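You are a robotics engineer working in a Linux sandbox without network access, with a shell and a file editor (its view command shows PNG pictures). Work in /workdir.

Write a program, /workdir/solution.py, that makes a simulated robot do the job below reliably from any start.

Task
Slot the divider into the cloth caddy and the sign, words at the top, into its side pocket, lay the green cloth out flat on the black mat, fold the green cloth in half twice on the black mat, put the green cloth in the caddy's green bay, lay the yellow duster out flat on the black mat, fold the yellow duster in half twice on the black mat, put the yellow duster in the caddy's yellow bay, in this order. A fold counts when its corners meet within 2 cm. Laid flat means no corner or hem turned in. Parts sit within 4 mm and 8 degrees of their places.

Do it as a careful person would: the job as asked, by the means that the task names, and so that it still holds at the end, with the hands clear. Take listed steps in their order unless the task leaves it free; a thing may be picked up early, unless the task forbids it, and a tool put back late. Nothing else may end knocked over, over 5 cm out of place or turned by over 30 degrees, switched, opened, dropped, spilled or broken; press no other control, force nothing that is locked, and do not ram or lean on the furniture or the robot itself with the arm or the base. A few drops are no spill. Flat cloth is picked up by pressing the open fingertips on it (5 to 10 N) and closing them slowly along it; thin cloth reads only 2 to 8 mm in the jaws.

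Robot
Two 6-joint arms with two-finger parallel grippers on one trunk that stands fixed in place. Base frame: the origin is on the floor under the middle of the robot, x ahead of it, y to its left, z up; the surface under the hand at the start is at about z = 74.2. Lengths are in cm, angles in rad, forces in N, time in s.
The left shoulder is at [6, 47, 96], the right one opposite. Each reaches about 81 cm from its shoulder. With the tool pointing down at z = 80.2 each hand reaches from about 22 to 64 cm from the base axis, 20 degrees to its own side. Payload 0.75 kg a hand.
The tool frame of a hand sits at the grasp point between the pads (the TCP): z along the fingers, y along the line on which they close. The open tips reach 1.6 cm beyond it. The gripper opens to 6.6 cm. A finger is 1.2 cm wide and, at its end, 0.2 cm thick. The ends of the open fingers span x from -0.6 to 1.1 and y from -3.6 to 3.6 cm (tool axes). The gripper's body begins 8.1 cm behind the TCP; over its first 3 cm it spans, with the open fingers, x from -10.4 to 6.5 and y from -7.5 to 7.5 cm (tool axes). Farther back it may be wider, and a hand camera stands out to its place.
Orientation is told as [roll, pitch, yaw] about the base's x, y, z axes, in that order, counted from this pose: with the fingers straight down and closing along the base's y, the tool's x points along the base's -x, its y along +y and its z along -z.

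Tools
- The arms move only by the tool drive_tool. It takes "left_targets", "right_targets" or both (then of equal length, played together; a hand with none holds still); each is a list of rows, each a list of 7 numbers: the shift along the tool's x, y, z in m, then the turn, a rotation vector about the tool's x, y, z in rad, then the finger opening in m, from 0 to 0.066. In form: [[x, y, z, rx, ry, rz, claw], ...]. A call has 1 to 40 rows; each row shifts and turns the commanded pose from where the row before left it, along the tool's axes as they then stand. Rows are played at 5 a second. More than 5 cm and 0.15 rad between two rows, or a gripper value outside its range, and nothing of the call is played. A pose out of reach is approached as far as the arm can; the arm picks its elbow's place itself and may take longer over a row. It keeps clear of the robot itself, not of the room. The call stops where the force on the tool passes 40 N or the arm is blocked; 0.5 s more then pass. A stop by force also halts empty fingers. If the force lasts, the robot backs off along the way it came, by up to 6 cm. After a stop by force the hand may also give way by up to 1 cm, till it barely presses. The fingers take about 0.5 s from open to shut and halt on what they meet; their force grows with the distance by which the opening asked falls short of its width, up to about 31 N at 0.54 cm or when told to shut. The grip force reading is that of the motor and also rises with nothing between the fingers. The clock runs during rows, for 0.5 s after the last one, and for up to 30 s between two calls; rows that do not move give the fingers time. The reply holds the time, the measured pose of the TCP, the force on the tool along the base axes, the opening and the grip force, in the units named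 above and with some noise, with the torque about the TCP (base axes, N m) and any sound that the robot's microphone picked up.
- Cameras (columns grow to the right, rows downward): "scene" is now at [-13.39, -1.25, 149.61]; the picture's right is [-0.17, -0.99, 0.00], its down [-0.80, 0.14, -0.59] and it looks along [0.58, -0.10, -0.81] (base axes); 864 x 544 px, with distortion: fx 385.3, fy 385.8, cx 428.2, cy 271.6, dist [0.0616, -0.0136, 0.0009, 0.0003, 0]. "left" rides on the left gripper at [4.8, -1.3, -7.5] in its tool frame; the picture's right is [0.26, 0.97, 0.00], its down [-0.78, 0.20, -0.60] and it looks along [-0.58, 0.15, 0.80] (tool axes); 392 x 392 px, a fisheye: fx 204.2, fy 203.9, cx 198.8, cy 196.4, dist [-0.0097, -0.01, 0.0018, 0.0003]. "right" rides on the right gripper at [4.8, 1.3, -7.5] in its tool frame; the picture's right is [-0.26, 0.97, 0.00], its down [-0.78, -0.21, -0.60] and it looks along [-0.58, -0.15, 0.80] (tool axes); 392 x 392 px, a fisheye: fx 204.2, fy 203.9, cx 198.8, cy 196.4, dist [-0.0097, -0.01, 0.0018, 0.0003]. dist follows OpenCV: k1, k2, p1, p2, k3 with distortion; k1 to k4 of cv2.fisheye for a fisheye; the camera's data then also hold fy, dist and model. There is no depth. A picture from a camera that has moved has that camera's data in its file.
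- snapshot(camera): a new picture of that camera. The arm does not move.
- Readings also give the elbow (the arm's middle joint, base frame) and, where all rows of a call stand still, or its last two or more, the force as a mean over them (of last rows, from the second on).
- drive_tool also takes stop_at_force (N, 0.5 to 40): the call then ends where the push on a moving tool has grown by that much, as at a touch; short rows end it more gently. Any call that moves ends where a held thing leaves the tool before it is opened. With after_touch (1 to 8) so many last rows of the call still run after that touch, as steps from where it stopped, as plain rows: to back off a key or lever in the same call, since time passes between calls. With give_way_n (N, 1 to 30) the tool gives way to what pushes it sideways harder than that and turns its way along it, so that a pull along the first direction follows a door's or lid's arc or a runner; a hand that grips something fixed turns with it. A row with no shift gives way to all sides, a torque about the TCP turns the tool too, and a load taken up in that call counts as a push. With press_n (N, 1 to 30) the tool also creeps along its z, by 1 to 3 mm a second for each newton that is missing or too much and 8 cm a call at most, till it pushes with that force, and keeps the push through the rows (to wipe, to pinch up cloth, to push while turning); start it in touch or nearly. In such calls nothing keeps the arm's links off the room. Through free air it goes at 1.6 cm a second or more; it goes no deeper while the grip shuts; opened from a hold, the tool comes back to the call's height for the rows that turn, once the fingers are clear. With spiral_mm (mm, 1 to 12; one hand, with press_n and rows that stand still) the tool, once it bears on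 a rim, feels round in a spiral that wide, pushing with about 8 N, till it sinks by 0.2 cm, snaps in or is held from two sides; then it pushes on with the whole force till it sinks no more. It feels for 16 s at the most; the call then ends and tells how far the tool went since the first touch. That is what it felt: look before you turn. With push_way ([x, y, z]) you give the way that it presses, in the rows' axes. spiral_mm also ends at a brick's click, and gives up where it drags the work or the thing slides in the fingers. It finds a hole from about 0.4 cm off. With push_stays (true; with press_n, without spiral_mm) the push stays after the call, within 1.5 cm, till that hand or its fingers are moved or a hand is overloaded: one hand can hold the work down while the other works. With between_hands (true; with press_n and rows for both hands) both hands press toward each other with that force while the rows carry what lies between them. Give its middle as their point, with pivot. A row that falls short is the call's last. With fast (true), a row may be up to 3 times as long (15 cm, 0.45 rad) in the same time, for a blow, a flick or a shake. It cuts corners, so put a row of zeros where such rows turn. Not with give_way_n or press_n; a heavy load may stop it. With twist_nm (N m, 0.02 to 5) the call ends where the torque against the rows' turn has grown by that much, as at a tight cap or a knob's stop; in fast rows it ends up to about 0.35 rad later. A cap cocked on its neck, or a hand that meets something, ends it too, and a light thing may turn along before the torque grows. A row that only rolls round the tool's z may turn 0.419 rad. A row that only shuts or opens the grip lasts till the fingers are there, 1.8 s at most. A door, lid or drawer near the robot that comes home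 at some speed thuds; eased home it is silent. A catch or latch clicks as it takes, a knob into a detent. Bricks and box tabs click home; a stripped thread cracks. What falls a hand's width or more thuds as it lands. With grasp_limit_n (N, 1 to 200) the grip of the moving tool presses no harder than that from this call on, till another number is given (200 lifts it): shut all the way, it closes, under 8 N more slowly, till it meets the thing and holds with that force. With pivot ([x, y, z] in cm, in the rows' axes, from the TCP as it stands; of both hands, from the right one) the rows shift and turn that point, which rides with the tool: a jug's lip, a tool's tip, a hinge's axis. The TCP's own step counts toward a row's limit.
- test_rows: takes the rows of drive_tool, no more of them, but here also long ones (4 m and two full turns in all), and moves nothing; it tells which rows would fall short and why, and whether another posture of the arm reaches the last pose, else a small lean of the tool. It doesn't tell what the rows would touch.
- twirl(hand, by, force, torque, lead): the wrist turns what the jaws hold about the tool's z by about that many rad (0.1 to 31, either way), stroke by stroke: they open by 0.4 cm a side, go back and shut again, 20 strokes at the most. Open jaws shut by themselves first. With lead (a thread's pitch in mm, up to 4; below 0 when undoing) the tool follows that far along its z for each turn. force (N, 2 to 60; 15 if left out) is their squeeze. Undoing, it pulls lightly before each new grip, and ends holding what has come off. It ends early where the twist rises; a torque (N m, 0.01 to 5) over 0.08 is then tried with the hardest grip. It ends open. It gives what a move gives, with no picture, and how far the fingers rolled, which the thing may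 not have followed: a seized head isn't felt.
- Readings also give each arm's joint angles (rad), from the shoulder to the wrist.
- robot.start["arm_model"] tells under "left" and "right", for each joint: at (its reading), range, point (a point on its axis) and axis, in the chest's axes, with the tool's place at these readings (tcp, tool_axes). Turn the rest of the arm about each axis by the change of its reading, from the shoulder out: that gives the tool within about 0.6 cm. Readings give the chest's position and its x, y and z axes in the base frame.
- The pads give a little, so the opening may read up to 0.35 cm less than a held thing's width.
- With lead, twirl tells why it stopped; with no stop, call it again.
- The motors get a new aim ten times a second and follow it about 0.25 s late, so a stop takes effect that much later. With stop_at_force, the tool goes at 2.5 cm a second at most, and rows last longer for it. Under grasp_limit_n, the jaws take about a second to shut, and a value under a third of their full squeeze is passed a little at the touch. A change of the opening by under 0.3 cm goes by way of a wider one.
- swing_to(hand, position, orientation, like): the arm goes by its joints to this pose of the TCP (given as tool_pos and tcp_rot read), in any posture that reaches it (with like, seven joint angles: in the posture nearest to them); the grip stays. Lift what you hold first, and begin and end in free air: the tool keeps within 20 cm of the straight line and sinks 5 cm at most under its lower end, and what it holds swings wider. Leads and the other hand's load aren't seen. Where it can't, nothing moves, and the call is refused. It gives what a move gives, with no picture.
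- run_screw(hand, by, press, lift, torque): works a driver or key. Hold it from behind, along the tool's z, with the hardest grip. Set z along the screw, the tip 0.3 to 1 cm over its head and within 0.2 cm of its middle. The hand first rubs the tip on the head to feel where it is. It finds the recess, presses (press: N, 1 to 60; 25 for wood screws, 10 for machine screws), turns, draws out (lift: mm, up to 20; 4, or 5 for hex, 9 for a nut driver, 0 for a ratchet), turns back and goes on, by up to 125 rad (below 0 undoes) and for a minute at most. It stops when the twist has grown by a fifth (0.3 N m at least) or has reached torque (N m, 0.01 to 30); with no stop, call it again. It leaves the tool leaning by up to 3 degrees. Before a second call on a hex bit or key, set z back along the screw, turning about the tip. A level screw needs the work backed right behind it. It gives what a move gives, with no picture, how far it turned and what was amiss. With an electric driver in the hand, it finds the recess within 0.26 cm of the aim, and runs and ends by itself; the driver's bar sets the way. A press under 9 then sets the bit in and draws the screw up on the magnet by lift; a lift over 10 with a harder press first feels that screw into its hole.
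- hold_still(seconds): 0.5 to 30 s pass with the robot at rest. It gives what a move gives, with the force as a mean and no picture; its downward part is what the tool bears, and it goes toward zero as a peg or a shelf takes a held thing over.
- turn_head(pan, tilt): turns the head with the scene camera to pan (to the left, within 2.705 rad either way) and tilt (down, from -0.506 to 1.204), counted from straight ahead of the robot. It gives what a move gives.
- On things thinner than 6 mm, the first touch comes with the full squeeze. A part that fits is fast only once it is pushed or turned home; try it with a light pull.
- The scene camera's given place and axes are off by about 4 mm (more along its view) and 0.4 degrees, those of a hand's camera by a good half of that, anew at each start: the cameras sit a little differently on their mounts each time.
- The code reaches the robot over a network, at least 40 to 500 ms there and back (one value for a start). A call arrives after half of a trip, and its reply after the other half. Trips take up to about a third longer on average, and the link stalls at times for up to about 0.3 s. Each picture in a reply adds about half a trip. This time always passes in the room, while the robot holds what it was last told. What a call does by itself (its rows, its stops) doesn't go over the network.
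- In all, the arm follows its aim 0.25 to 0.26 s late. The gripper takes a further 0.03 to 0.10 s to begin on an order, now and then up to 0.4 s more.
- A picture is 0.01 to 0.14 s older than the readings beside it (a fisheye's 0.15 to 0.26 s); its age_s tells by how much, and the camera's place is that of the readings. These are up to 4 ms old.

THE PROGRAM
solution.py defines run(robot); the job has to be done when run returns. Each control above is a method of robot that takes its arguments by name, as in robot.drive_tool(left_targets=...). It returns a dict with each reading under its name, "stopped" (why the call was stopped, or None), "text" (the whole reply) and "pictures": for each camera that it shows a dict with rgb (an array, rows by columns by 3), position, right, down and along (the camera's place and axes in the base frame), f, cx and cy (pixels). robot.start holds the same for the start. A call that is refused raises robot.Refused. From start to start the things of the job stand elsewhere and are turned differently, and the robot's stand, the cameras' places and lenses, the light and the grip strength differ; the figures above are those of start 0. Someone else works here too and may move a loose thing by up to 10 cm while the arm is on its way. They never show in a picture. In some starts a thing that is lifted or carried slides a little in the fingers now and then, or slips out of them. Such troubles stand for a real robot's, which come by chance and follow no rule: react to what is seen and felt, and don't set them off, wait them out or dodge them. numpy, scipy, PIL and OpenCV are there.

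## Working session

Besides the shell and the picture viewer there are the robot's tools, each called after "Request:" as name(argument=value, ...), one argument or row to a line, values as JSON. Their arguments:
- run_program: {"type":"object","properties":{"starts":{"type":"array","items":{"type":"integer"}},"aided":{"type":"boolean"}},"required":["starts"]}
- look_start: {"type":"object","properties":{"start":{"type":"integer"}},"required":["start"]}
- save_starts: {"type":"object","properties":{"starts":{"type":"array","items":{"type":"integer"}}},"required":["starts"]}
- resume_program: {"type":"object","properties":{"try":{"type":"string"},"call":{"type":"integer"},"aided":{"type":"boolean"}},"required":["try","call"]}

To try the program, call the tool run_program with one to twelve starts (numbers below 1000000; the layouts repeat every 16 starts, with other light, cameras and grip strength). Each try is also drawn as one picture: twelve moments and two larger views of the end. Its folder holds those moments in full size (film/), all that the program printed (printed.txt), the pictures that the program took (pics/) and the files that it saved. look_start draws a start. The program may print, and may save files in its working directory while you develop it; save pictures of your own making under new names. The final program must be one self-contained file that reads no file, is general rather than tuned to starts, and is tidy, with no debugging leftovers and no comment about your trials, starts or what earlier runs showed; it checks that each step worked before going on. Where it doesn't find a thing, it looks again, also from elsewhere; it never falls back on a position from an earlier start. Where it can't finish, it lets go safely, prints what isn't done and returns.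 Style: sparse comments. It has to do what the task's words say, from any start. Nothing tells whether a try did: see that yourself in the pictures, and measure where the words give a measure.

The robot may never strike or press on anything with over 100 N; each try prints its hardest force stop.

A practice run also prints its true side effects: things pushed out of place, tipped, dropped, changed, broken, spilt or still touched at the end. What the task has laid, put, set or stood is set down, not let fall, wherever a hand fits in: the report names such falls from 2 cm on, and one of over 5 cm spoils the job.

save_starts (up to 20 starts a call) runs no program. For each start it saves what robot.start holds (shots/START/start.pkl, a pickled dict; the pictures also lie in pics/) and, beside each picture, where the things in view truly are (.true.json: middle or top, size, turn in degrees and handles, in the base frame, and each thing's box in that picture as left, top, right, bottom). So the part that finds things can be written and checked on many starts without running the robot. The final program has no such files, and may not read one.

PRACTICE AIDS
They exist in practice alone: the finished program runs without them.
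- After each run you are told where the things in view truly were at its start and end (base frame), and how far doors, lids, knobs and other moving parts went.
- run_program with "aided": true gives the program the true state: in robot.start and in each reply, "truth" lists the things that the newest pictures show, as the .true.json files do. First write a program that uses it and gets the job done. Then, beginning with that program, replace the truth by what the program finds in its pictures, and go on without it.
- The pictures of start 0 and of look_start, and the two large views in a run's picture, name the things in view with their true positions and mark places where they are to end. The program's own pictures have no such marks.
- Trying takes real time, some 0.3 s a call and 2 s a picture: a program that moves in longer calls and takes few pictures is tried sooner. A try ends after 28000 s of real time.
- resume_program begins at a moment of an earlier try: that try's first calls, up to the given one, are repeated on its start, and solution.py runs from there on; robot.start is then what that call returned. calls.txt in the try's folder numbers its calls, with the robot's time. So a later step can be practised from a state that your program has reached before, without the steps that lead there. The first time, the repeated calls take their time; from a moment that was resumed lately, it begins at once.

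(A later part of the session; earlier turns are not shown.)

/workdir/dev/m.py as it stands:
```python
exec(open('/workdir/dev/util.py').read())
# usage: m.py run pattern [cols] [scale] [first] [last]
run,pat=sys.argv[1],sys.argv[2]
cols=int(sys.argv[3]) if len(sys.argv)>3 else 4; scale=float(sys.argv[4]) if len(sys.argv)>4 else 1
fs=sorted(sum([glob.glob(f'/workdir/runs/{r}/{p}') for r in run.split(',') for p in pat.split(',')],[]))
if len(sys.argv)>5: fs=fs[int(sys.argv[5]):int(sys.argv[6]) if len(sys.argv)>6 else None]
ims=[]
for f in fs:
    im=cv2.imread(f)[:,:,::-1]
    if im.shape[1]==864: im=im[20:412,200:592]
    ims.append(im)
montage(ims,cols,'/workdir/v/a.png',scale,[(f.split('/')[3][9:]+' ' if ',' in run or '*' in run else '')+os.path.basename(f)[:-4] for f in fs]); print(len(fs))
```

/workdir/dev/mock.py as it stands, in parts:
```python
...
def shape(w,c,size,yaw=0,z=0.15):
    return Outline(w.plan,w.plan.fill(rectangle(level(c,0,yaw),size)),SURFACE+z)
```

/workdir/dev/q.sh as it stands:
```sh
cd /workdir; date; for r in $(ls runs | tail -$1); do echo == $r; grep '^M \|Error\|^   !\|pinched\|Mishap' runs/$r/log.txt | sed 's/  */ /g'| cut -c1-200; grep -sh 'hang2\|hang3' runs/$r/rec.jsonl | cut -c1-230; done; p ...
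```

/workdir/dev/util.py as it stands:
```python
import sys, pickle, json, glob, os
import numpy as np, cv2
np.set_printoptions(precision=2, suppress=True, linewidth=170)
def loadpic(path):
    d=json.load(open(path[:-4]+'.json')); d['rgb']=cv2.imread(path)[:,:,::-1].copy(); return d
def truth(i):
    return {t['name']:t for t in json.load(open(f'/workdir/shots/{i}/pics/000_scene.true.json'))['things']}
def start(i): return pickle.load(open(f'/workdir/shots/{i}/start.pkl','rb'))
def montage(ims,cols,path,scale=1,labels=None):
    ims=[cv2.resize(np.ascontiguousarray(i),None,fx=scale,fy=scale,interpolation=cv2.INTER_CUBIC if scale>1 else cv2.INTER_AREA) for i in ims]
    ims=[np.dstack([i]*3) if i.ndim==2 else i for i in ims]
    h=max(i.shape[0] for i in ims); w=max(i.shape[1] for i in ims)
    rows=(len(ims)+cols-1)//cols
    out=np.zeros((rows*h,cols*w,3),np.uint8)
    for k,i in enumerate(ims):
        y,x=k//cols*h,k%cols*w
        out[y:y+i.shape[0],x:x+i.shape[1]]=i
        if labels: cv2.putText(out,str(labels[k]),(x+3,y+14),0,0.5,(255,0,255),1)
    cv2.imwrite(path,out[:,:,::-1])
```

```bash
cd /workdir; bash dev/q.sh 2 'd*_s_*.png' 6 0.9
```

```text
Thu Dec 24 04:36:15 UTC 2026
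== 082_start68
M VARIANT 036_start68 200 sq=10 bias=2.1
M g f1 201 t326 WORST 0.8 [-0.3 -0.3 0.7] [-0.2 -0.1 0.6] box [15.2 28.1] at [-16. -1.6]
M leans [0.55, 0.0] [32.2 -8.4] [42.9 -8.7]
M bar 0.35 -4.0
M g f2 226 t373 XY 4.1 3d 4.2 [-2. -1. 0.7] [-2.5 -3.3 0.8] [-1.2 -1.8 1.1] box [15.7 15.9] at [-16. 8.3]
M before x 227 XY 4.1 [33. 3.8 0.5] [31. 2.8 1.2] [30.5 0.5 1.3] [31.8 2. 1.6] tip [36.4 35.6 20.8] [ 4.27 -1.93 0.29]
M down 235 XY 4.1 [33. 3.8 0.5] [31. 2.8 1.2] [30.5 0.5 1.3] [31.8 2. 1.6] tip [28.7 -1.3 0.2] [-1.8 5. 1.5]
M pushed 238 XY 3.5 [34.4 3.9 0.5] [32.7 2.8 1.3] [33.1 0.6 1.3] [33.5 2.1 1.6] tip [32.2 -1.4 0.1] [-5.16 8.85 1.77]
M back 241 XY 3.7 [34.4 3.9 0.5] [32.5 3. 1.2] [32.4 0.8 1.4] [33.3 2.3 1.6] tip [29.9 -1.3 3.7] [ 4.2 -7.8 -2.2]
M before y 243 XY 3.7 [34.4 3.9 0.5] [32.5 3. 1.2] [32.4 0.8 1.4] [33.3 2.3 1.6] tip [29.9 -1.3 3.7] [ 4.2 -7.8 -2.2]
M down 250 XY 3.7 [34.4 3.9 0.5] [32.5 3. 1.2] [32.4 0.8 1.4] [33.3 2.3 1.6] tip [36.3 5.8 0.2] [ 0.9 -0.8 2.1]
M pushed 253 XY 3.1 [34.5 1.3 0.6] [32.5 1.2 1.3] [32.1 -0.7 1.3] [33.2 0.8 1.7] tip [36.4 1.8 -0. ] [-4.84 8.7 1.69]
M back 256 XY 3.3 [34.2 2. 0.4] [32.3 1.5 1.2] [32.1 -0.6 1.3] [33.1 1.1 1.7] tip [36.3 4.1 3.6] [ 5.8 -8.5 -2.8]
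M g f2p 259 t407 XY 3.3 3d 3.5 [-1.9 -0.5 0.8] [-2.1 -2.6 0.9] [-1.1 -0.9 1.3] box [15. 16.5] at [-14.7 7. ]
 pinched right 0.8 at [47.64 -5. ] [-0.98 0.45 0.44] [8.22 4.38 5.9 ] 420.6
M stow 2 top 15.5 room [5.1, 1.1, 0.6]
M g stow 276 t436 XY 3.7 3d 3.9 [ 0.2 -1.5 0.7] [-2. 1.2 0.9] [-2.4 1.2 1.9] box [14.7 16.5] at [3. 7.7]
{"tag": "hang2", "n": 220, "t": 359.9, "colour": "g", "c": [[17.94, 3.23, 80.8], [19.14, 4.03, 80.7], [17.94, 3.13, 79.1], [18.74, 1.73, 79.2]], "tips": [[20.6, 0.92, 91.4], [21.02, -9.0, 90.04]], "w": [0.7, 1.1]}
{"tag": "hang3", "n": 271, "t": 427.2, "colour": "g", "c": [[40.74, -20.07, 78.6], [41.44, -23.07, 76.0], [39.34, -20.07, 75.4], [37.64, -18.57, 76.0]], "tips": [[36.6, 36.0, 93.27], [38.29, -21.77, 90.22]], "w": [4.45, 0.47]}
== 083_start60
M VARIANT 034_start60 329 sq=10
M y f1 330 t632 WORST 1.9 [-0.3 1.1 0.9] [-0.5 1.8 0.4] box [14.2 28.1] at [-13.2 2.9]
M leans [0.55, 0.0] [35.4 -4.3] [46. -4.2]
M bar 0.45 -6.0
M y f2 357 t680 XY 3.1 3d 3.1 [1.9 2.4 0.3] [1.8 0.7 0.9] [2.1 1.1 1.1] box [14.8 15.5] at [-15.6 6.4]
M before x 358 XY 3.1 [30.5 -1.4 0.1] [32.4 1. 0.4] [32.3 -0.7 1. ] [32.6 -0.3 1.2] tip [36.1 35.8 19.7] [ 3.2 -1.57 -0.29]
M down 365 XY 3.1 [30.5 -1.4 0.1] [32.4 1. 0.4] [32.3 -0.7 1. ] [32.6 -0.3 1.2] tip [28.6 -3.3 0.1] [-2. 5.4 1.3]
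M pushed 368 XY 2.5 [32.3 -1.4 0.1] [32.8 1.1 0.1] [32.8 -0.9 0.9] [33.2 -0.3 1.1] tip [31.6 -3.2 0.1] [-5.14 8.28 2.34]
M back 371 XY 2.9 [31.2 -1.3 0.3] [32.8 1.1 0.3] [32.8 -0.6 1. ] [33.1 -0.2 1.2] tip [29.5 -3.1 3.4] [ 4.1 -8.8 -3. ]
M before y 373 XY 2.9 [31.2 -1.3 0.3] [32.8 1.1 0.3] [32.8 -0.6 1. ] [33.1 -0.2 1.2] tip [29.5 -3.1 3.4] [ 4.1 -8.8 -3. ]
M down 378 XY 2.9 [31.2 -1.3 0.3] [32.8 1.1 0.3] [32.8 -0.6 1. ] [33.1 -0.2 1.2] tip [34.8 3. 0.3] [0.1 0. 2.2]
M pushed 381 XY 2.5 [31. -2.7 0.3] [32.7 -0.8 0.3] [32.7 -2. 1.1] [33. -1.6 1.2] tip [35. -0.5 0.1] [-4.45 8.24 2.06]
M back 384 XY 2.8 [31. -2.7 0.1] [32.6 -0.4 0.3] [32.7 -1.9 1. ] [32.9 -1.5 1.2] tip [34.8 1.9 3.7] [ 4.9 -7.8 -3.2]
M y f2p 387 t711 XY 2.8 3d 2.8 [1.6 2.3 0.2] [1.7 0.8 0.9] [1.9 1.2 1.1] box [14.7 15.3] at [-15.3 5.1]
 pinched right 0.9 at [46.45 -6.63] [-1.01 -0.37 -0.39] [10.41 4.68 1.68] 726.3
M stow 2 top 15.5 room [5.1, 0.8, 0.3]
M y stow 406 t742 XY 12.5 3d 12.6 [-4.9 -0.6 0.2] [-10.1 7.4 1.2] [-8.5 7.1 1.5] box [14.5 22.7] at [1.5 8.7]
{"tag": "hang2", "n": 351, "t": 666.4, "colour": "y", "c": [[19.56, -2.53, 77.5], [18.46, -1.43, 79.5], [20.76, -0.73, 78.4], [19.36, -1.63, 79.1]], "tips": [[19.99, -1.33, 90.1], [20.41, -10.72, 90.61]], "w": [0.42, 0.34]}
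{"tag": "hang3", "n": 401, "t": 733.0, "colour": "y", "c": [[49.36, -17.63, 74.6], [58.26, -19.43, 78.2], [62.66, -25.13, 76.2], [51.16, -17.93, 75.1]], "tips": [[35.91, 36.07, 93.39], [57.68, -23.05, 89.27]], "w": [4.48, 0.21]}
12
```

View /workdir/v/a.png

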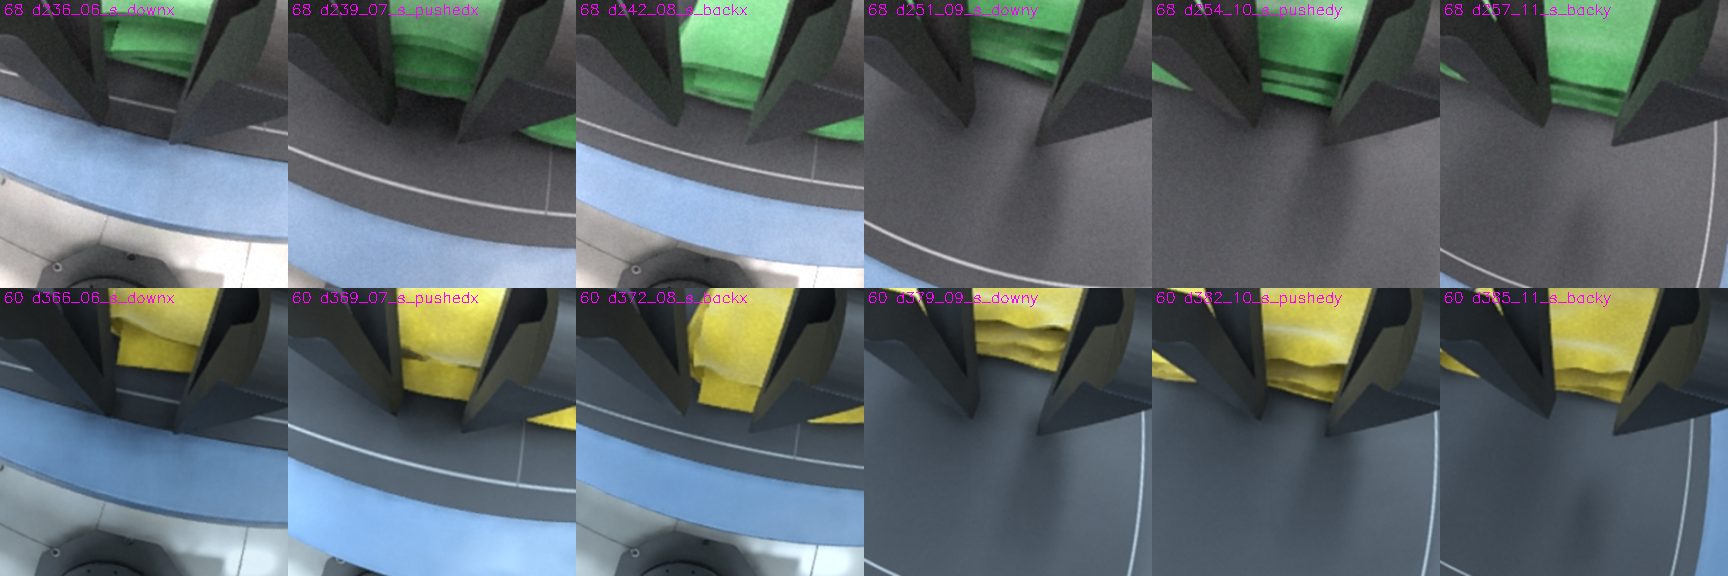

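```bash
cd /workdir; grep -h "^M . f1" runs/050_*/log.txt runs/04[0-9]_*/log.txt | sort -u | awk '{$4="";print}' | head -50; python dev/m.py 082,083 'd*_[rhl][ea][1-3ni]*.png' 6 0.9
```

```text
M g f1  t317 WORST 1.2 [-0.2 0.2 1.2] [-0.3 0.5 0.5] box [14.8 28.3] at [-16.7 2.4]
M g f1  t387 WORST 1.2 [-0.4 -0.3 1.1] [-0.4 -0.3 0.8] box [14.6 28.2] at [-17.1 0.6]
M g f1  t296 WORST 1.1 [-0.8 -0.1 0.8] [-0.5 0.1 0.6] box [14.9 28.3] at [-16.8 2. ]
M g f1  t376 WORST 1.7 [-0.6 -0.4 1.1] [-0.1 -0.2 1.7] box [15.2 28.3] at [-16.2 2.2]
M g f1  t326 WORST 0.8 [-0.3 -0.3 0.7] [-0.2 -0.1 0.6] box [15.2 28.1] at [-16. -1.6]
M g f1  t381 WORST 0.6 [-0.2 0. 0.6] [-0.2 0.1 0.5] box [15.1 28.2] at [-17.1 1.5]
M g f1  t421 WORST 1.2 [0.9 0.6 0.6] [-0.9 0.6 0.1] box [14.9 28.6] at [-16.7 2.2]
M y f1  t312 WORST 0.8 [0.2 0.3 0.3] [0.6 0.3 0.5] box [14.4 28.1] at [-16.2 0.6]
M y f1  t448 WORST 1.6 [0.7 0.6 1.3] [-0.2 0.5 0.5] box [14.2 28.2] at [-16.2 1.7]
M y f1  t632 WORST 1.9 [-0.3 1.1 0.9] [-0.5 1.8 0.4] box [14.2 28. ] at [-13.2 2.9]Traceback (most recent call last):
  File "/workdir/dev/m.py", line 12, in <module>
    montage(ims,cols,'/workdir/v/a.png',scale,[(f.split('/')[3][9:]+' ' if ',' in run or '*' in run else '')+os.path.basename(f)[:-4] for f in fs]); print(len(fs))
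    ~~~~~~~^^^^^^^^^^^^^^^^^^^^^^^^^^^^^^^^^^^^^^^^^^^^^^^^^^^^^^^^^^^^^^^^^^^^^^^^^^^^^^^^^^^^^^^^^^^^^^^^^^^^^^^^^^^^^^^^^^^^^^^^^^^^^^^^^^^^^^^^
  File "<string>", line 12, in montage
ValueError: max() iterable argument is empty
```

View /workdir/v/a.png

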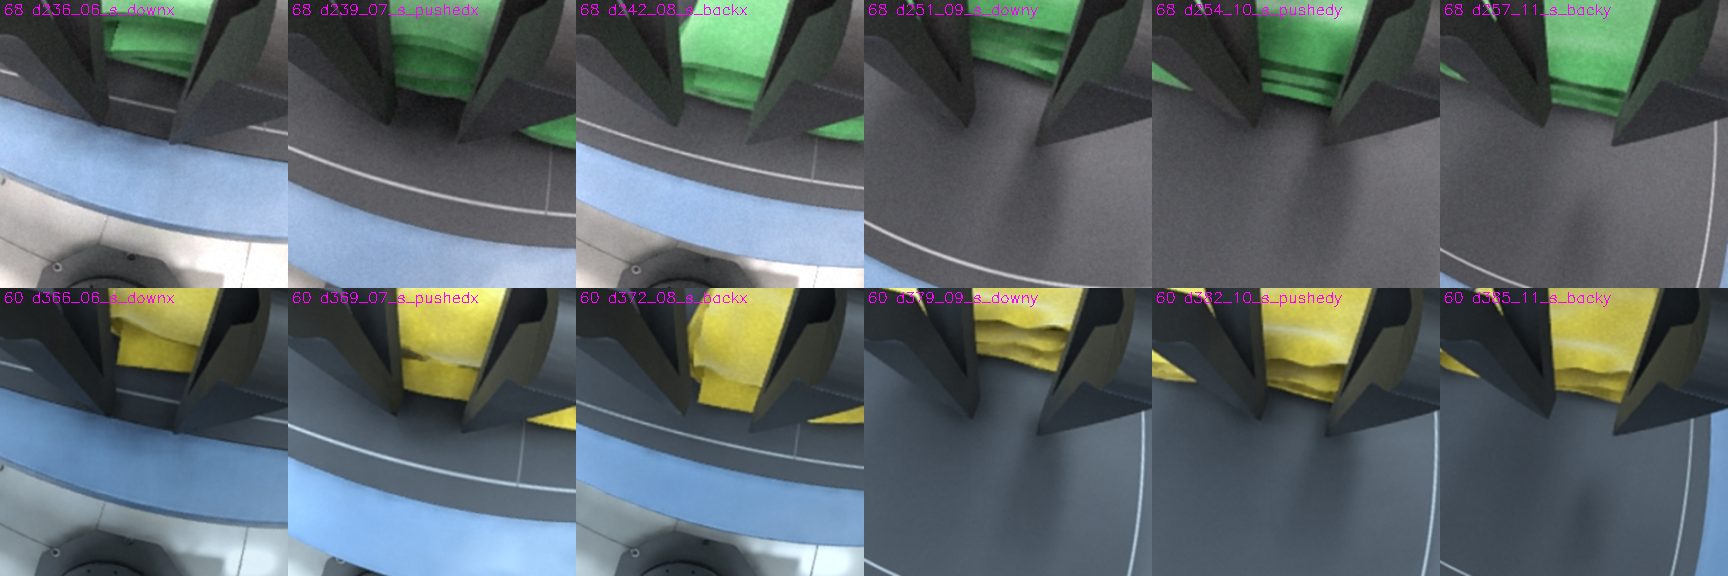

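```bash
cd /workdir; cat src/c_arm.py
```

```text
SURFACE = 74.2
TIP = 1.6
OPEN = 6.6
ROW_TIME = 0.2
TRIM_LIMIT = np.array([3.0] * 3 + [0.15] * 3)


class Pose:
    """A rigid frame; for a hand also the finger opening and how hard it is to press down."""

    def __init__(self, pos, axes=np.eye(3), grip=None, push=0.0):
        self.pos, self.axes, self.grip, self.push = np.array(pos, float), np.array(axes, float), grip, push

    def __matmul__(self, other):
        if isinstance(other, Pose):
            return Pose(self.pos + self.axes @ other.pos, self.axes @ other.axes)
        return np.asarray(other, float) @ self.axes.T + self.pos

    def inverse(self):
        return Pose(-self.pos @ self.axes, self.axes.T)

    def shifted(self, by, grip=None):
        return Pose(self.pos + by, self.axes, self.grip if grip is None else grip)

    def raised(self, by, grip=None):
        return self.shifted(UP * by, grip)

    def opened(self, grip):
        return Pose(self.pos, self.axes, grip)

    def twisted(self, twist):
        return Pose(self.pos + twist[:3], turn(twist[3:]) @ self.axes, self.grip)

    def twist_to(self, other):
        return np.r_[other.pos - self.pos, turn_of(other.axes @ self.axes.T)]

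    @property
    def yaw(self):
        return angle_of(self.axes[:, 0])

    @property
    def facing(self):
        """Heading of a hand."""
        return angle_of(-left_of(self.axes[:, 1]))

    @property
    def tip(self):
        return self.pos + TIP * self.axes[:, 2]


def level(xy, z, yaw):
    return Pose(at(xy, z), turn(UP * yaw))


def hand_axes(yaw, lean=0.0, cant=0.0):
    """Fingers down and closing across the heading yaw; they lean towards that heading and cant to its left."""
    return turn(UP * yaw) @ turn([cant, 0, 0]) @ turn([0, -lean, 0]) @ POINT_DOWN


def tips_at(tip, axes, grip=None):
    return Pose(tip - TIP * axes[:, 2], axes, grip)


class Arm:
    """One arm: its reach, its command, and how its true pose differs from the read one."""

    SPREAD = np.r_[[0.04] * 6, [0.5, 0.5, 0.15], [0.2] * 3, [0.004] * 3]
    LOOSENESS = np.diag([0.08] * 3 + [0.003] * 3) ** 2
    FRICTION = np.array([4.0, 10.0, 5.5, 1.0, 1.0, 5.0]) / 1000
    STIFFNESS = np.array([2.4, 2.4, 2.7, 1.1, 1.1, 1.1]) * 1e4

    def __init__(self, name, start):
        self.name = name
        model = start["arm_model"][name]
        points = np.array(model["point"]) + start["chest position"]
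        self.shoulder = points[1]
        self.side = np.sign(self.shoulder[1])
        self.upper, self.fore = norm(points[3] - points[1]), norm(points[5] - points[3])
        self.hand = norm(np.array(model["tcp"]) + start["chest position"] - points[5])
        self.information, self.evidence = np.diag(self.SPREAD ** -2), np.zeros(len(self.SPREAD))
        self.offsets = self.evidence.copy()
        self.update(start)
        self.aim = self.sent = self.read.opened(min(self.width, OPEN))
        self.trim, self.lead = np.zeros(6), np.zeros(6)

    def update(self, reply):
        axes = Rotation.from_euler("xyz", reply[self.name + "_tcp_rot"]).as_matrix() @ POINT_DOWN
        self.read = Pose(reply[self.name + "_tool_pos"], axes)
        self.width = reply[self.name + "_grip_width"]
        self.force = np.array(reply.get(self.name + "_mean force", reply[self.name + "_force"]))

    def links(self, pose):
        wrist = pose.pos - self.hand * pose.axes[:, 2]
        span = wrist - self.shoulder
        out, far = unit(at(span, 0.0)), norm(span)
        rise = np.arcsin(span[2] / far) + np.arccos(
            np.clip((self.upper ** 2 + far ** 2 - self.fore ** 2) / (2 * self.upper * far), -1, 1))
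        return out, rise, self.shoulder + self.upper * (np.cos(rise) * out + np.sin(rise) * UP), wrist

    def roll(self, pose):
        """Angle of the last joint."""
        _, _, elbow, wrist = self.links(pose)
        hinge = unit(np.cross(wrist - elbow, pose.axes[:, 2]))
        return float(np.arctan2(hinge @ pose.axes[:, 0], hinge @ pose.axes[:, 1]))

    def slack(self, pose):
        """How far, in cm, the pose lies inside the arm's comfortable range."""
        out, rise, elbow, wrist = self.links(pose)
        fore, z = unit(wrist - elbow), pose.axes[:, 2]
        bend, hinge = np.arccos(np.clip(fore @ z, -1, 1)), unit(np.cross(fore, z))
        span = norm(wrist - self.shoulder)
        return float(min(self.upper + self.fore - 0.6 - span, span - 16, 12 * (rise - 0.19), 12 * (bend - 0.25),
                         12 * (2.1 - bend), 8 * (2.8 - abs(self.roll(pose))), 8 * (hinge @ np.cross(UP, out) - 0.2)))

    def error_basis(self, pose):
        """Twists of the tool (first nine) and its camera (all) per unit of each unknown offset."""
        out, _, elbow, wrist = self.links(pose)
        across, fore, z = np.cross(UP, out), unit(wrist - elbow), pose.axes[:, 2]
        joints = ((UP, self.shoulder), (across, self.shoulder), (across, elbow), (fore, wrist),
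                  (unit(np.cross(fore, z)), wrist), (z, wrist))
        lens = pose @ [4.8, -1.3 * self.side, -7.5]
        turns = [np.r_[np.cross(a, pose.pos - p), a] for a, p in joints + tuple((a, lens) for a in pose.axes.T)]
        shifts = [np.r_[a, 0, 0, 0] for a in (*np.eye(3), *pose.axes.T)]
        return np.array(turns[:6] + shifts + turns[6:]).T

    def error(self, read):
        return self.error_basis(read)[:, :9] @ self.offsets[:9]

    def learn(self, twist, covariance):
        basis, weight = self.error_basis(self.read), np.linalg.inv(covariance + self.LOOSENESS)
        self.information = self.information + basis.T @ weight @ basis
        self.evidence = self.evidence + basis.T @ weight @ twist
        self.offsets = np.linalg.solve(self.information, self.evidence)

    def to_read(self, pose):
        guess = pose.twisted(-self.error(pose))
        return pose.twisted(-self.error(guess))

    @property
    def pose(self):
        return self.read.twisted(self.error(self.read))

    @property
    def goal(self):
        return self.aim.twisted(self.error(self.aim))

    def reaches(self, *poses, slack=0.0):
        error = self.error(poses[0]) if self.slack(poses[0]) > -6 else np.zeros(6)
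        return all(self.slack(p.twisted(-error)) >= slack for p in poses)

    def reaching(self, tip, yaw, lean=0.0, cant=0.0, grip=None, slack=0.5):
        """Pose with the fingertips at tip, leaning and canted as little more than asked as the reach allows."""
        low = tip[2] < SURFACE + 5
        options = [(abs(l - lean) + 1.6 * abs(c - cant) + (l - lean) ** 2, l, c)
                   for l in lean + np.arange(-0.5, 1.3, 0.05) for c in cant + np.arange(-0.7, 0.75, 0.1)
                   if np.hypot(l, c) < (0.7 if low else 1.35)]
        error, best = self.error(tips_at(tip, hand_axes(yaw, lean, cant))), (-np.inf, None)
        for _, l, c in sorted(options):
            pose = tips_at(tip, hand_axes(yaw, l, c), grip)
            room = self.slack(pose.twisted(-error))
            if room >= slack:
                return pose
            best = max(best, (room, pose), key=lambda b: b[0])
        return best[1]

    def bearing(self, point):
        return angle_of(np.asarray(point)[:2] - self.shoulder[:2])

    def between(self, a, b, share):
        """Pose on the way from a to b, turning the way that the last joint allows."""
        turning = wrap(angle_of(b.axes[:, 1]) - angle_of(a.axes[:, 1]))
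        if abs(turning) > 1.0 and min(-a.axes[2, 2], -b.axes[2, 2]) > 0.4:
            expected = self.roll(a) - self.roll(b) + wrap(self.bearing(b.pos) - self.bearing(a.pos))
            turning = expected + wrap(turning - expected)
        rest = turn_of(turn(-UP * turning) @ b.axes @ a.axes.T)
        return Pose(a.pos + share * (b.pos - a.pos), turn(UP * turning * share) @ turn(rest * share) @ a.axes,
                    a.grip + share * (b.grip - a.grip)), abs(turning) + norm(rest)

    def overcome(self, twist, pose):
        """Leads each joint's command by its friction, the way that it is to move."""
        jacobian = self.error_basis(pose)[:, :6]
        if pose.push:
            # the joints are wound up so that the fingertips press straight down and do not skid
            self.lead = np.zeros(6)
            return jacobian @ (jacobian[2] * -pose.push / self.STIFFNESS)
        step = np.linalg.solve(jacobian, twist)
        self.lead = np.clip(self.lead + 5 * np.sign(step) * np.maximum(np.abs(step) - 3e-4, 0), -self.FRICTION, self.FRICTION)
        return jacobian @ self.lead

    def row_to(self, pose):
        command = pose.twisted(self.trim + self.overcome(self.aim.twist_to(pose), pose))
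        shift, spin = (command.pos - self.sent.pos) @ self.sent.axes, turn_of(self.sent.axes.T @ command.axes)
        shift, spin = shift * min(1.0, 4.95 / max(norm(shift), 1e-9)), spin * min(1.0, 0.148 / max(norm(spin), 1e-9))
        self.aim, self.sent = pose, self.sent @ Pose(shift, turn(spin))
        return [float(v) for v in (*(shift / 100), *spin, np.clip(pose.grip, 0, OPEN) / 100)]

    def resume(self, sent):
        self.sent, self.aim = sent, self.read.opened(self.aim.grip)

    def body(self, grip):
        """Points on the outside of the hand, in the tool's frame."""
        fingers = [[x, side * (grip / 2 + y), z] for side in (-1, 1) for z, wide, thick in
                   ((TIP, 0.6, 0.2), (0, 0.8, 1.0), (-1.5, 1.0, 1.8), (-3, 1.3, 3.2), (-4.5, 1.8, 4.2), (-6.5, 2.0, 4.2))
                   for x in (-wide, wide) for y in (0, thick)]
        rail = [[x, y, z] for x in (-3.5, 3.5) for y in np.linspace(-7.5, 7.5, 7) for z in (-8.1, -11.5)]
        camera = [[x, y - 1.3 * self.side, z] for x in (3.5, 6.5) for y in (-1.4, 1.4) for z in (-6.4, -9)]
        bracket = [[x, y, z] for x in (-7, -10.6) for y in (-3, 0, 3) for z in (-8.1, -11, -14)]
        wrist = [[x, y, z] for x in (-3, 3) for y in (-3.5, 3.5) for z in (-15, -19, -23)]
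        return np.array(fingers + rail + camera + bracket + wrist)


class Rig:
    """Moves both arms in true coordinates."""

    def __init__(self, robot):
        self.robot = robot
        self.left, self.right = Arm("left", robot.start), Arm("right", robot.start)
        self.arms = (self.left, self.right)
        self.reply = robot.start

    def other(self, arm):
        return self.right if arm is self.left else self.left

    def note(self, reply):
        self.reply = reply
        for arm in self.arms:
            arm.update(reply)

    def play(self, paths, **options):
        """Plays lists of read poses as rows; gives the reason if it was stopped."""
        first, count, skip = 0, max(len(p) for p in paths.values()), 0
        while first < count:
            rows, trails = {}, {}
            for arm, path in paths.items():
                rows[arm.name + "_targets"], trails[arm] = [], [(arm.sent, arm.aim)]
                for pose in path[first:first + 40]:
                    rows[arm.name + "_targets"].append(arm.row_to(pose))
                    trails[arm].append((arm.sent, arm.aim))
            self.note(self.robot.drive_tool(**rows, **options))
            stopped, played = self.reply["stopped"], min(count - first, 40)
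            short = re.findall(r"(\w+) hand out of reach.*?row (\d+)", self.reply["text"])
            ends = re.findall(r"row (\d+)", stopped or "")[:1] or [number for _, number in short]
            row = min([played] + [max(int(number), 1) for number in ends])
            for arm, trail in trails.items():
                arm.sent, arm.aim = trail[row]
                if stopped and "row's line" in stopped:
                    way = unit(arm.sent.pos - trail[row - 1][0].pos)
                    arm.resume(arm.sent.shifted(way * ((arm.read.pos - arm.sent.pos) @ way)))
                elif stopped or arm.name in dict(short):
                    arm.resume(arm.read)
                elif "press_n" in options:
                    way = arm.sent.axes @ options["push_way"]
                    arm.resume(arm.sent.shifted(way * ((arm.read.pos - arm.sent.pos) @ way + 0.4)))
            if stopped:
                return stopped
            # a row that falls short ends the call; the rest of the way is taken up a little farther on
            skip += row < played
            first = min(first + row + skip, count - 1) if row < played else first + row
        return None

    def press(self, paths, force, **options):
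        """Plays the paths while the hands press down."""
        way = unit(sum(-UP @ arm.sent.axes for arm in paths))
        return self.play(paths, press_n=force, push_way=[float(v) for v in way], **options)

    def move(self, paths, speed=20.0, grip_speed=12.0, rest=0, **options):
        """Moves hands together through equally many true poses; speed (cm/s) may be given per leg."""
        paths = {arm: [p] if isinstance(p, Pose) else list(p) for arm, p in paths.items()}
        legs = max(len(p) for p in paths.values())
        steps = {arm: [arm.aim] for arm in paths}
        for leg, pace in enumerate(np.broadcast_to(speed, legs)):
            ends, count = {}, 1
            for arm, path in paths.items():
                a, b = steps[arm][-1], arm.to_read(path[min(leg, len(path) - 1)])
                ends[arm] = a, b.opened(a.grip if b.grip is None else b.grip)
                count = max(count, norm(b.pos - a.pos) / (pace * ROW_TIME), arm.between(*ends[arm], 0)[1] / 0.13,
                            abs(ends[arm][1].grip - a.grip) / (grip_speed * ROW_TIME))
            count = int(np.ceil(count))
            for arm, (a, b) in ends.items():
                steps[arm] += [arm.between(a, b, k / count)[0] for k in range(1, count + 1)]
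        return self.play({arm: s[1:] + [s[-1]] * rest for arm, s in steps.items()}, **options)

    def settle(self, *arms, within=0.2, angle=0.025, rounds=3, weights=(1, 1, 1)):
        """Trims the command in free air until the hands rest where they are aimed."""
        for _ in range(rounds):
            paths = {}
            for arm in arms:
                miss = arm.read.twist_to(arm.aim)
                if norm(miss[:3] * weights) > within or norm(miss[3:]) > angle:
                    miss *= min(0.8, 1.5 / max(norm(miss[:3]), 1e-6), 0.1 / max(norm(miss[3:]), 1e-6))
                    arm.trim = np.clip(arm.trim + miss, -TRIM_LIMIT, TRIM_LIMIT)
                    arm.overcome(miss, arm.aim)
                    paths[arm] = [arm.aim] * 2
            if not paths or self.play(paths):
                break

    def grip(self, openings, speed=12.0, rest=1, **options):
        count = max(int(np.ceil(abs(o - arm.aim.grip) / (speed * ROW_TIME))) for arm, o in openings.items())
        return self.play({arm: [arm.aim.opened(g) for g in np.r_[np.linspace(arm.aim.grip, o, count + 1)[1:], [o] * rest]]
                          for arm, o in openings.items()}, **options)

    def parked(self, arm):
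        return Pose(at(arm.shoulder + [21, -3 * arm.side, 0], SURFACE + 28), hand_axes(0.0), OPEN)

    def park(self, *arms):
        paths = {}
        for arm in arms or self.arms:
            here, home = arm.goal, self.parked(arm)
            if norm(here.pos - home.pos) > 3:
                inward = unit(at(arm.shoulder - here.pos, 0.0))
                rise = max(SURFACE + 16 - here.pos[2], 0.0)
                paths[arm] = [here.raised(rise / 2), here.shifted(UP * rise + inward * rise / 3), home]
        if paths:
            self.move(paths, 22)
```

```bash
cd /workdir; ls runs/083_start60/*.png | xargs -n1 basename | tr '\n' ' '; python dev/m.py 082,083 'd[24][67890]*[123ek].png' 6 0.9
```

```text
d330_01_look.png d333_02_aim.png d334_03_aim.png d352_04_hang2.png d357_05_look.png d366_06_s_downx.png d369_07_s_pushedx.png d372_08_s_backx.png d379_09_s_downy.png d382_10_s_pushedy.png d385_11_s_backy.png d387_12_look.png d389_13_above.png d391_14_aim.png d396_15_re1.png d398_16_re2.png d401_17_hang3.png d403_18_laid3.png d406_19_above.png film.png Traceback (most recent call last):
  File "/workdir/dev/m.py", line 12, in <module>
    montage(ims,cols,'/workdir/v/a.png',scale,[(f.split('/')[3][9:]+' ' if ',' in run or '*' in run else '')+os.path.basename(f)[:-4] for f in fs]); print(len(fs))
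    ~~~~~~~^^^^^^^^^^^^^^^^^^^^^^^^^^^^^^^^^^^^^^^^^^^^^^^^^^^^^^^^^^^^^^^^^^^^^^^^^^^^^^^^^^^^^^^^^^^^^^^^^^^^^^^^^^^^^^^^^^^^^^^^^^^^^^^^^^^^^^^^
  File "<string>", line 12, in montage
ValueError: max() iterable argument is empty
```

View /workdir/v/a.png

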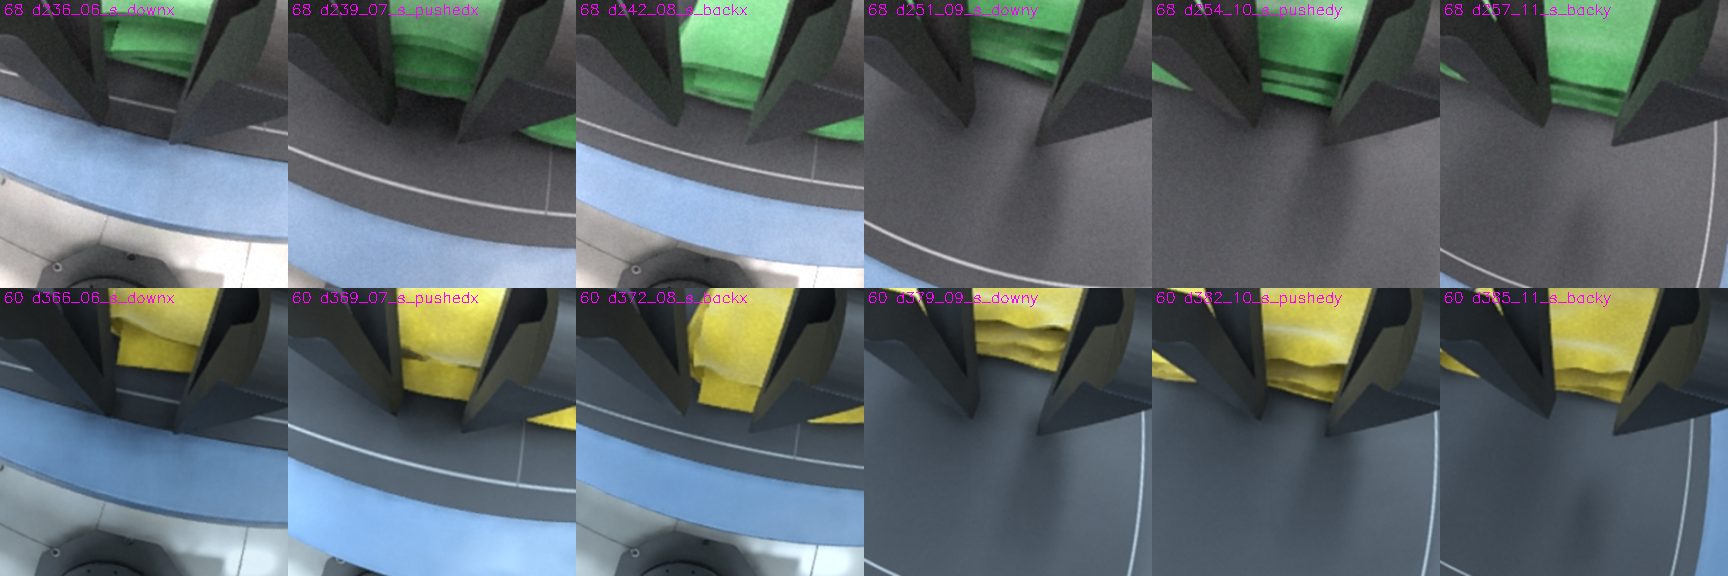

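```bash
cd /workdir; cat dev/m.py; cat > dev/mm.py <<'E'
import sys,glob,re,os,cv2,numpy as np
runs,pat,cols,scale=sys.argv[1].split(','),sys.argv[2],int(sys.argv[3]),float(sys.argv[4])
only=sys.argv[5].split(',') if len(sys.argv)>5 else None
fs=[f for r in runs for d in sorted(glob.glob(f'/workdir/runs/{r}_*')) if not only or d.split('start')[1] in only for f in sorted(glob.glob(d+'/d*.png'),key=lambda f:[int(x) for x in re.findall(r'\d+',os.path.basename(f))[:2]]) if re.search(pat,os.path.basename(f))]
S=int(320*scale); rows=-(-len(fs)//cols); out=np.zeros((max(rows,1)*S,cols*S,3),np.uint8)
for k,f in enumerate(fs):
    im=cv2.imread(f); s=S/max(im.shape[:2]); im=cv2.resize(im,None,fx=s,fy=s,interpolation=cv2.INTER_AREA if s<1 else cv2.INTER_CUBIC)[:S,:S].copy()
    cv2.putText(im,f.split('/')[3].split('start')[1]+' '+re.sub(r'_\d+_',' ',os.path.basename(f)[1:-4]),(2,12),0,0.42,(255,0,255),1)
    out[k//cols*S:k//cols*S+im.shape[0],k%cols*S:k%cols*S+im.shape[1]]=im
cv2.imwrite('/workdir/v/a.png',out); print(len(fs))
E
python dev/mm.py 082,083 'above|re1|re2|hang3|laid3' 6 0.9
```

```text
exec(open('/workdir/dev/util.py').read())
# usage: m.py run pattern [cols] [scale] [first] [last]
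run,pat=sys.argv[1],sys.argv[2]
cols=int(sys.argv[3]) if len(sys.argv)>3 else 4; scale=float(sys.argv[4]) if len(sys.argv)>4 else 1
fs=sorted(sum([glob.glob(f'/workdir/runs/{r}/{p}') for r in run.split(',') for p in pat.split(',')],[]))
if len(sys.argv)>5: fs=fs[int(sys.argv[5]):int(sys.argv[6]) if len(sys.argv)>6 else None]
ims=[]
for f in fs:
    im=cv2.imread(f)[:,:,::-1]
    if im.shape[1]==864: im=im[20:412,200:592]
    ims.append(im)
montage(ims,cols,'/workdir/v/a.png',scale,[(f.split('/')[3][9:]+' ' if ',' in run or '*' in run else '')+os.path.basename(f)[:-4] for f in fs]); print(len(fs))
12
```

View /workdir/v/a.png

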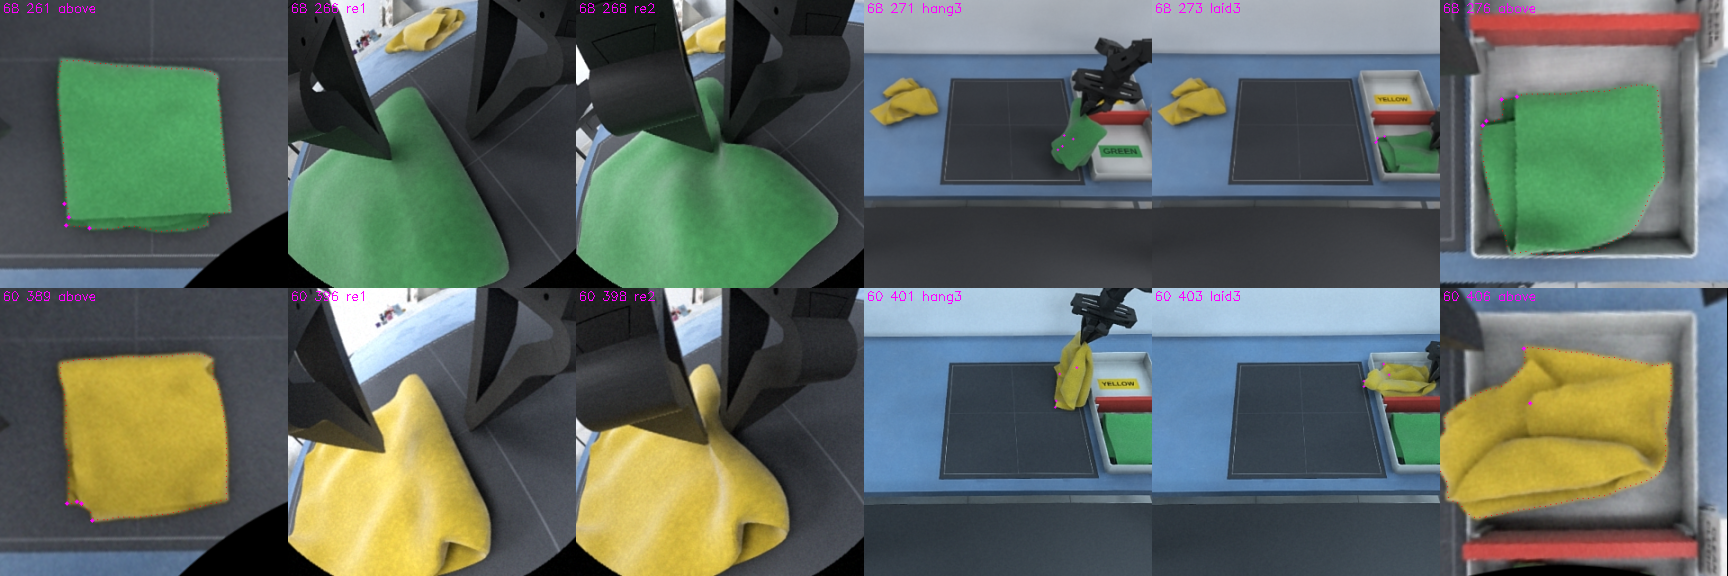

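```bash
cd /workdir; cat dev/x6.py; for r in 070 071 072 073 074 075 076 077 078 079 080 081 082 083; do grep -h VARIANT runs/${r}_*/log.txt; python dev/x6.py $r touch2,nip2,lift2,hang2,f2 2>/dev/null; done | cut -c1-200 | head -120; ls dev/*.py | xargs -n1 basename | tr '\n' ' '
```

```text
import json,sys,glob,numpy as np
np.set_printoptions(precision=1,suppress=True,linewidth=200)
tags=sys.argv[2].split(',') if len(sys.argv)>2 else None
for r in sorted(sum((glob.glob('/workdir/runs/%s*'%a) for a in sys.argv[1].split(',')),[])):
    try: R=[json.loads(l) for l in open(r+'/rec.jsonl')]
    except: continue
    for i,d in enumerate(R):
        if d['tag']=='f2' and R[i-1]['tag']=='laid2':
            k=np.argsort(np.array(d['c'])[:,2]); print(r[-11:],d['colour'],d['n'])
            j=i+1
            while j<len(R) and R[j]['tag'] in('f2h','hang3','laid3','stow'): j+=1
            for e in R[i-6:j]:
                if tags and e['tag'] not in tags: continue
                c=np.array(e['c'])[k]; t=np.array(e['tips']); print('  %-6s'%e['tag'],*(c-[0,0,74.2]),'tips',*(t-[0,0,74.2]),e['w'])
M VARIANT 034_start60 329 go=1
M VARIANT 036_start68 200
M VARIANT 034_start60 329
M VARIANT 036_start68 200
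M VARIANT 034_start60 329 c=(0.3,0.14)
M VARIANT 036_start68 200
M VARIANT 034_start60 329
M VARIANT 036_start68 200 inset=1.3 slk=0.7 gap=2.7
M VARIANT 036_start68 200 inset=2.5 far=1.3 slk=0.7 gap=2.5
M VARIANT 036_start68 200 inset=2.5 far=1.3 slk=0.7 sq=0.15 gap=2.5
M VARIANT 036_start68 200 sq=10 bias=1.2
080_start68 g 231
  touch2 [31.7  5.7  1. ] [31.9  6.1  0.3] [ 30.9 -21.4   0.3] [ 30.7 -21.5   0.8] tips [32.1 -8.2  0.9] [42.8 -8.5  0.8] [6.38, 6.28]
  nip2   [31.4  2.9  1. ] [31.6  3.3  0.3] [ 29.7 -18.8   0.3] [ 29.4 -18.7   0.8] tips [32.  -8.1  0.7] [42.2 -9.2  0.5] [0.95, 1.02]
  lift2  [28.9 -8.2  5. ] [29.1 -8.8  3.8] [29.4 -9.4  4. ] [ 28.7 -11.    4.6] tips [30.5 -9.4 15.7] [40.  -9.6 15.8] [1.0, 0.97]
  hang2  [20.7  3.   5.2] [20.1  2.4  3.9] [19.6  1.8  4.3] [18.   2.8  5.1] tips [20.4  0.8 15.9] [20.8 -8.9 15.8] [0.95, 0.9]
  f2     [32.3  2.4  0.3] [30.6  1.6  0.8] [30.3  1.   1.2] [30.5  2.   1.6] tips [36.4 35.7 19.2] [ 36.4 -35.9  19.6] [4.42, 4.5]
M VARIANT 034_start60 329 sq=10
081_start60 y 360
  touch2 [ 35.  -17.9   0.1] [34.2  9.8  1. ] [ 34.5 -16.1   0.6] [34.5  8.7  0.1] tips [35.7 -4.2  0.8] [45.7 -4.1  0.6] [6.24, 6.38]
  nip2   [ 35.2 -15.6   0.1] [34.   7.1  1.1] [ 34.8 -13.9   0.6] [34.4  6.   0.1] tips [35.5 -4.2  0.8] [45.4 -4.2  0.1] [0.42, 0.8]
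  lift2  [34.5 -4.8  3.2] [32.2 -4.5  4.3] [34.2 -6.5  5.3] [32.9 -6.4  5.1] tips [33.9 -5.4 15.9] [43.3 -5.2 16.1] [0.43, 0.63]
  hang2  [20.7  0.2  3.2] [21.2  2.8  4.3] [18.9  0.7  5.5] [19.1  2.   4.9] tips [20.1  0.7 15.9] [20.5 -8.5 16.3] [0.43, 0.36]
  f2     [30.7  1.   0.1] [32.7  4.   0.7] [32.8  1.4  0.9] [32.9  2.8  1.3] tips [36.3 35.8 19.8] [ 36.3 -35.8  19.7] [4.51, 4.45]
M VARIANT 036_start68 200 sq=10 bias=2.1
082_start68 g 226
  touch2 [31.7  5.8  1. ] [32.   6.2  0.3] [ 31.2 -21.3   0.3] [ 31.  -21.4   0.8] tips [32.  -8.5  0.9] [42.8 -8.7  0.7] [6.4, 6.28]
  nip2   [31.2  3.3  0.9] [31.4  3.7  0.3] [ 30.8 -18.7   0.3] [ 30.5 -18.6   0.8] tips [32.  -8.2  0.7] [42.8 -8.7  0.6] [0.85, 1.25]
  lift2  [27.9 -9.2  4.6] [ 28.9 -10.3   2.8] [30.5 -9.7  3.7] [ 29.9 -11.6   4.3] tips [30.2 -9.6 15.4] [40.5 -9.8 15.4] [0.85, 1.2]
  hang2  [19.1  4.   6.5] [17.9  3.1  4.9] [18.7  1.7  5. ] [17.9  3.2  6.6] tips [20.6  0.9 17.2] [21.  -9.  15.8] [0.7, 1.1]
  f2     [33.   3.8  0.5] [31.   2.8  1.2] [30.5  0.5  1.3] [31.8  2.   1.6] tips [36.4 35.6 20.8] [ 36.6 -35.8  19.3] [4.42, 4.53]
M VARIANT 034_start60 329 sq=10
083_start60 y 357
  touch2 [ 35.1 -18.1   0.1] [34.1  9.7  1. ] [ 34.6 -16.3   0.6] [34.4  8.6  0.1] tips [35.6 -4.3  0.8] [45.6 -4.1  0.4] [6.24, 6.38]
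  nip2   [ 35.1 -15.6   0.1] [34.4  6.9  1.2] [ 34.7 -13.8   0.6] [34.7  5.9  0.1] tips [35.6 -4.1  0.8] [45.6 -4.2  0.1] [0.39, 0.31]
  lift2  [35.1 -5.7  2.9] [33.3 -4.6  3.9] [34.3 -6.9  4.8] [34.1 -5.9  4.6] tips [33.8 -5.2 15.5] [43.6 -5.2 15.7] [0.43, 0.34]
  hang2  [19.6 -2.5  3.3] [20.8 -0.7  4.2] [18.5 -1.4  5.3] [19.4 -1.6  4.9] tips [20.  -1.3 15.9] [ 20.4 -10.7  16.4] [0.42, 0.34]
  f2     [30.5 -1.4  0.1] [32.4  1.   0.4] [32.3 -0.7  1. ] [32.6 -0.3  1.2] tips [36.1 35.8 19.7] [ 36.3 -35.9  19.8] [4.49, 4.41]
dbg.py e.py ed.py f2.py f3.py lint.py looks.py m.py mm.py mock.py p_c.py p_calib.py p_contact.py p_e.py p_h.py p_look.py p_o.py p_plates.py p_play.py p_r.py p_s.py p_t.py p_u.py p_v.py p_w.py p_x.py p_y.py p_z.py t1.py t10.py t11.py t12.py t2.py t3.py t4.py t5.py t6.py t7.py t8.py t9.py t_bar.py t_bar2.py t_bar3.py t_c.py t_edge.py t_f.py t_f2.py t_k.py t_m.py t_n.py t_q.py t_s.py t_s2.py t_u.py t_w.py t_x.py util.py x.py x2.py x3.py x4.py x5.py x6.py 
```

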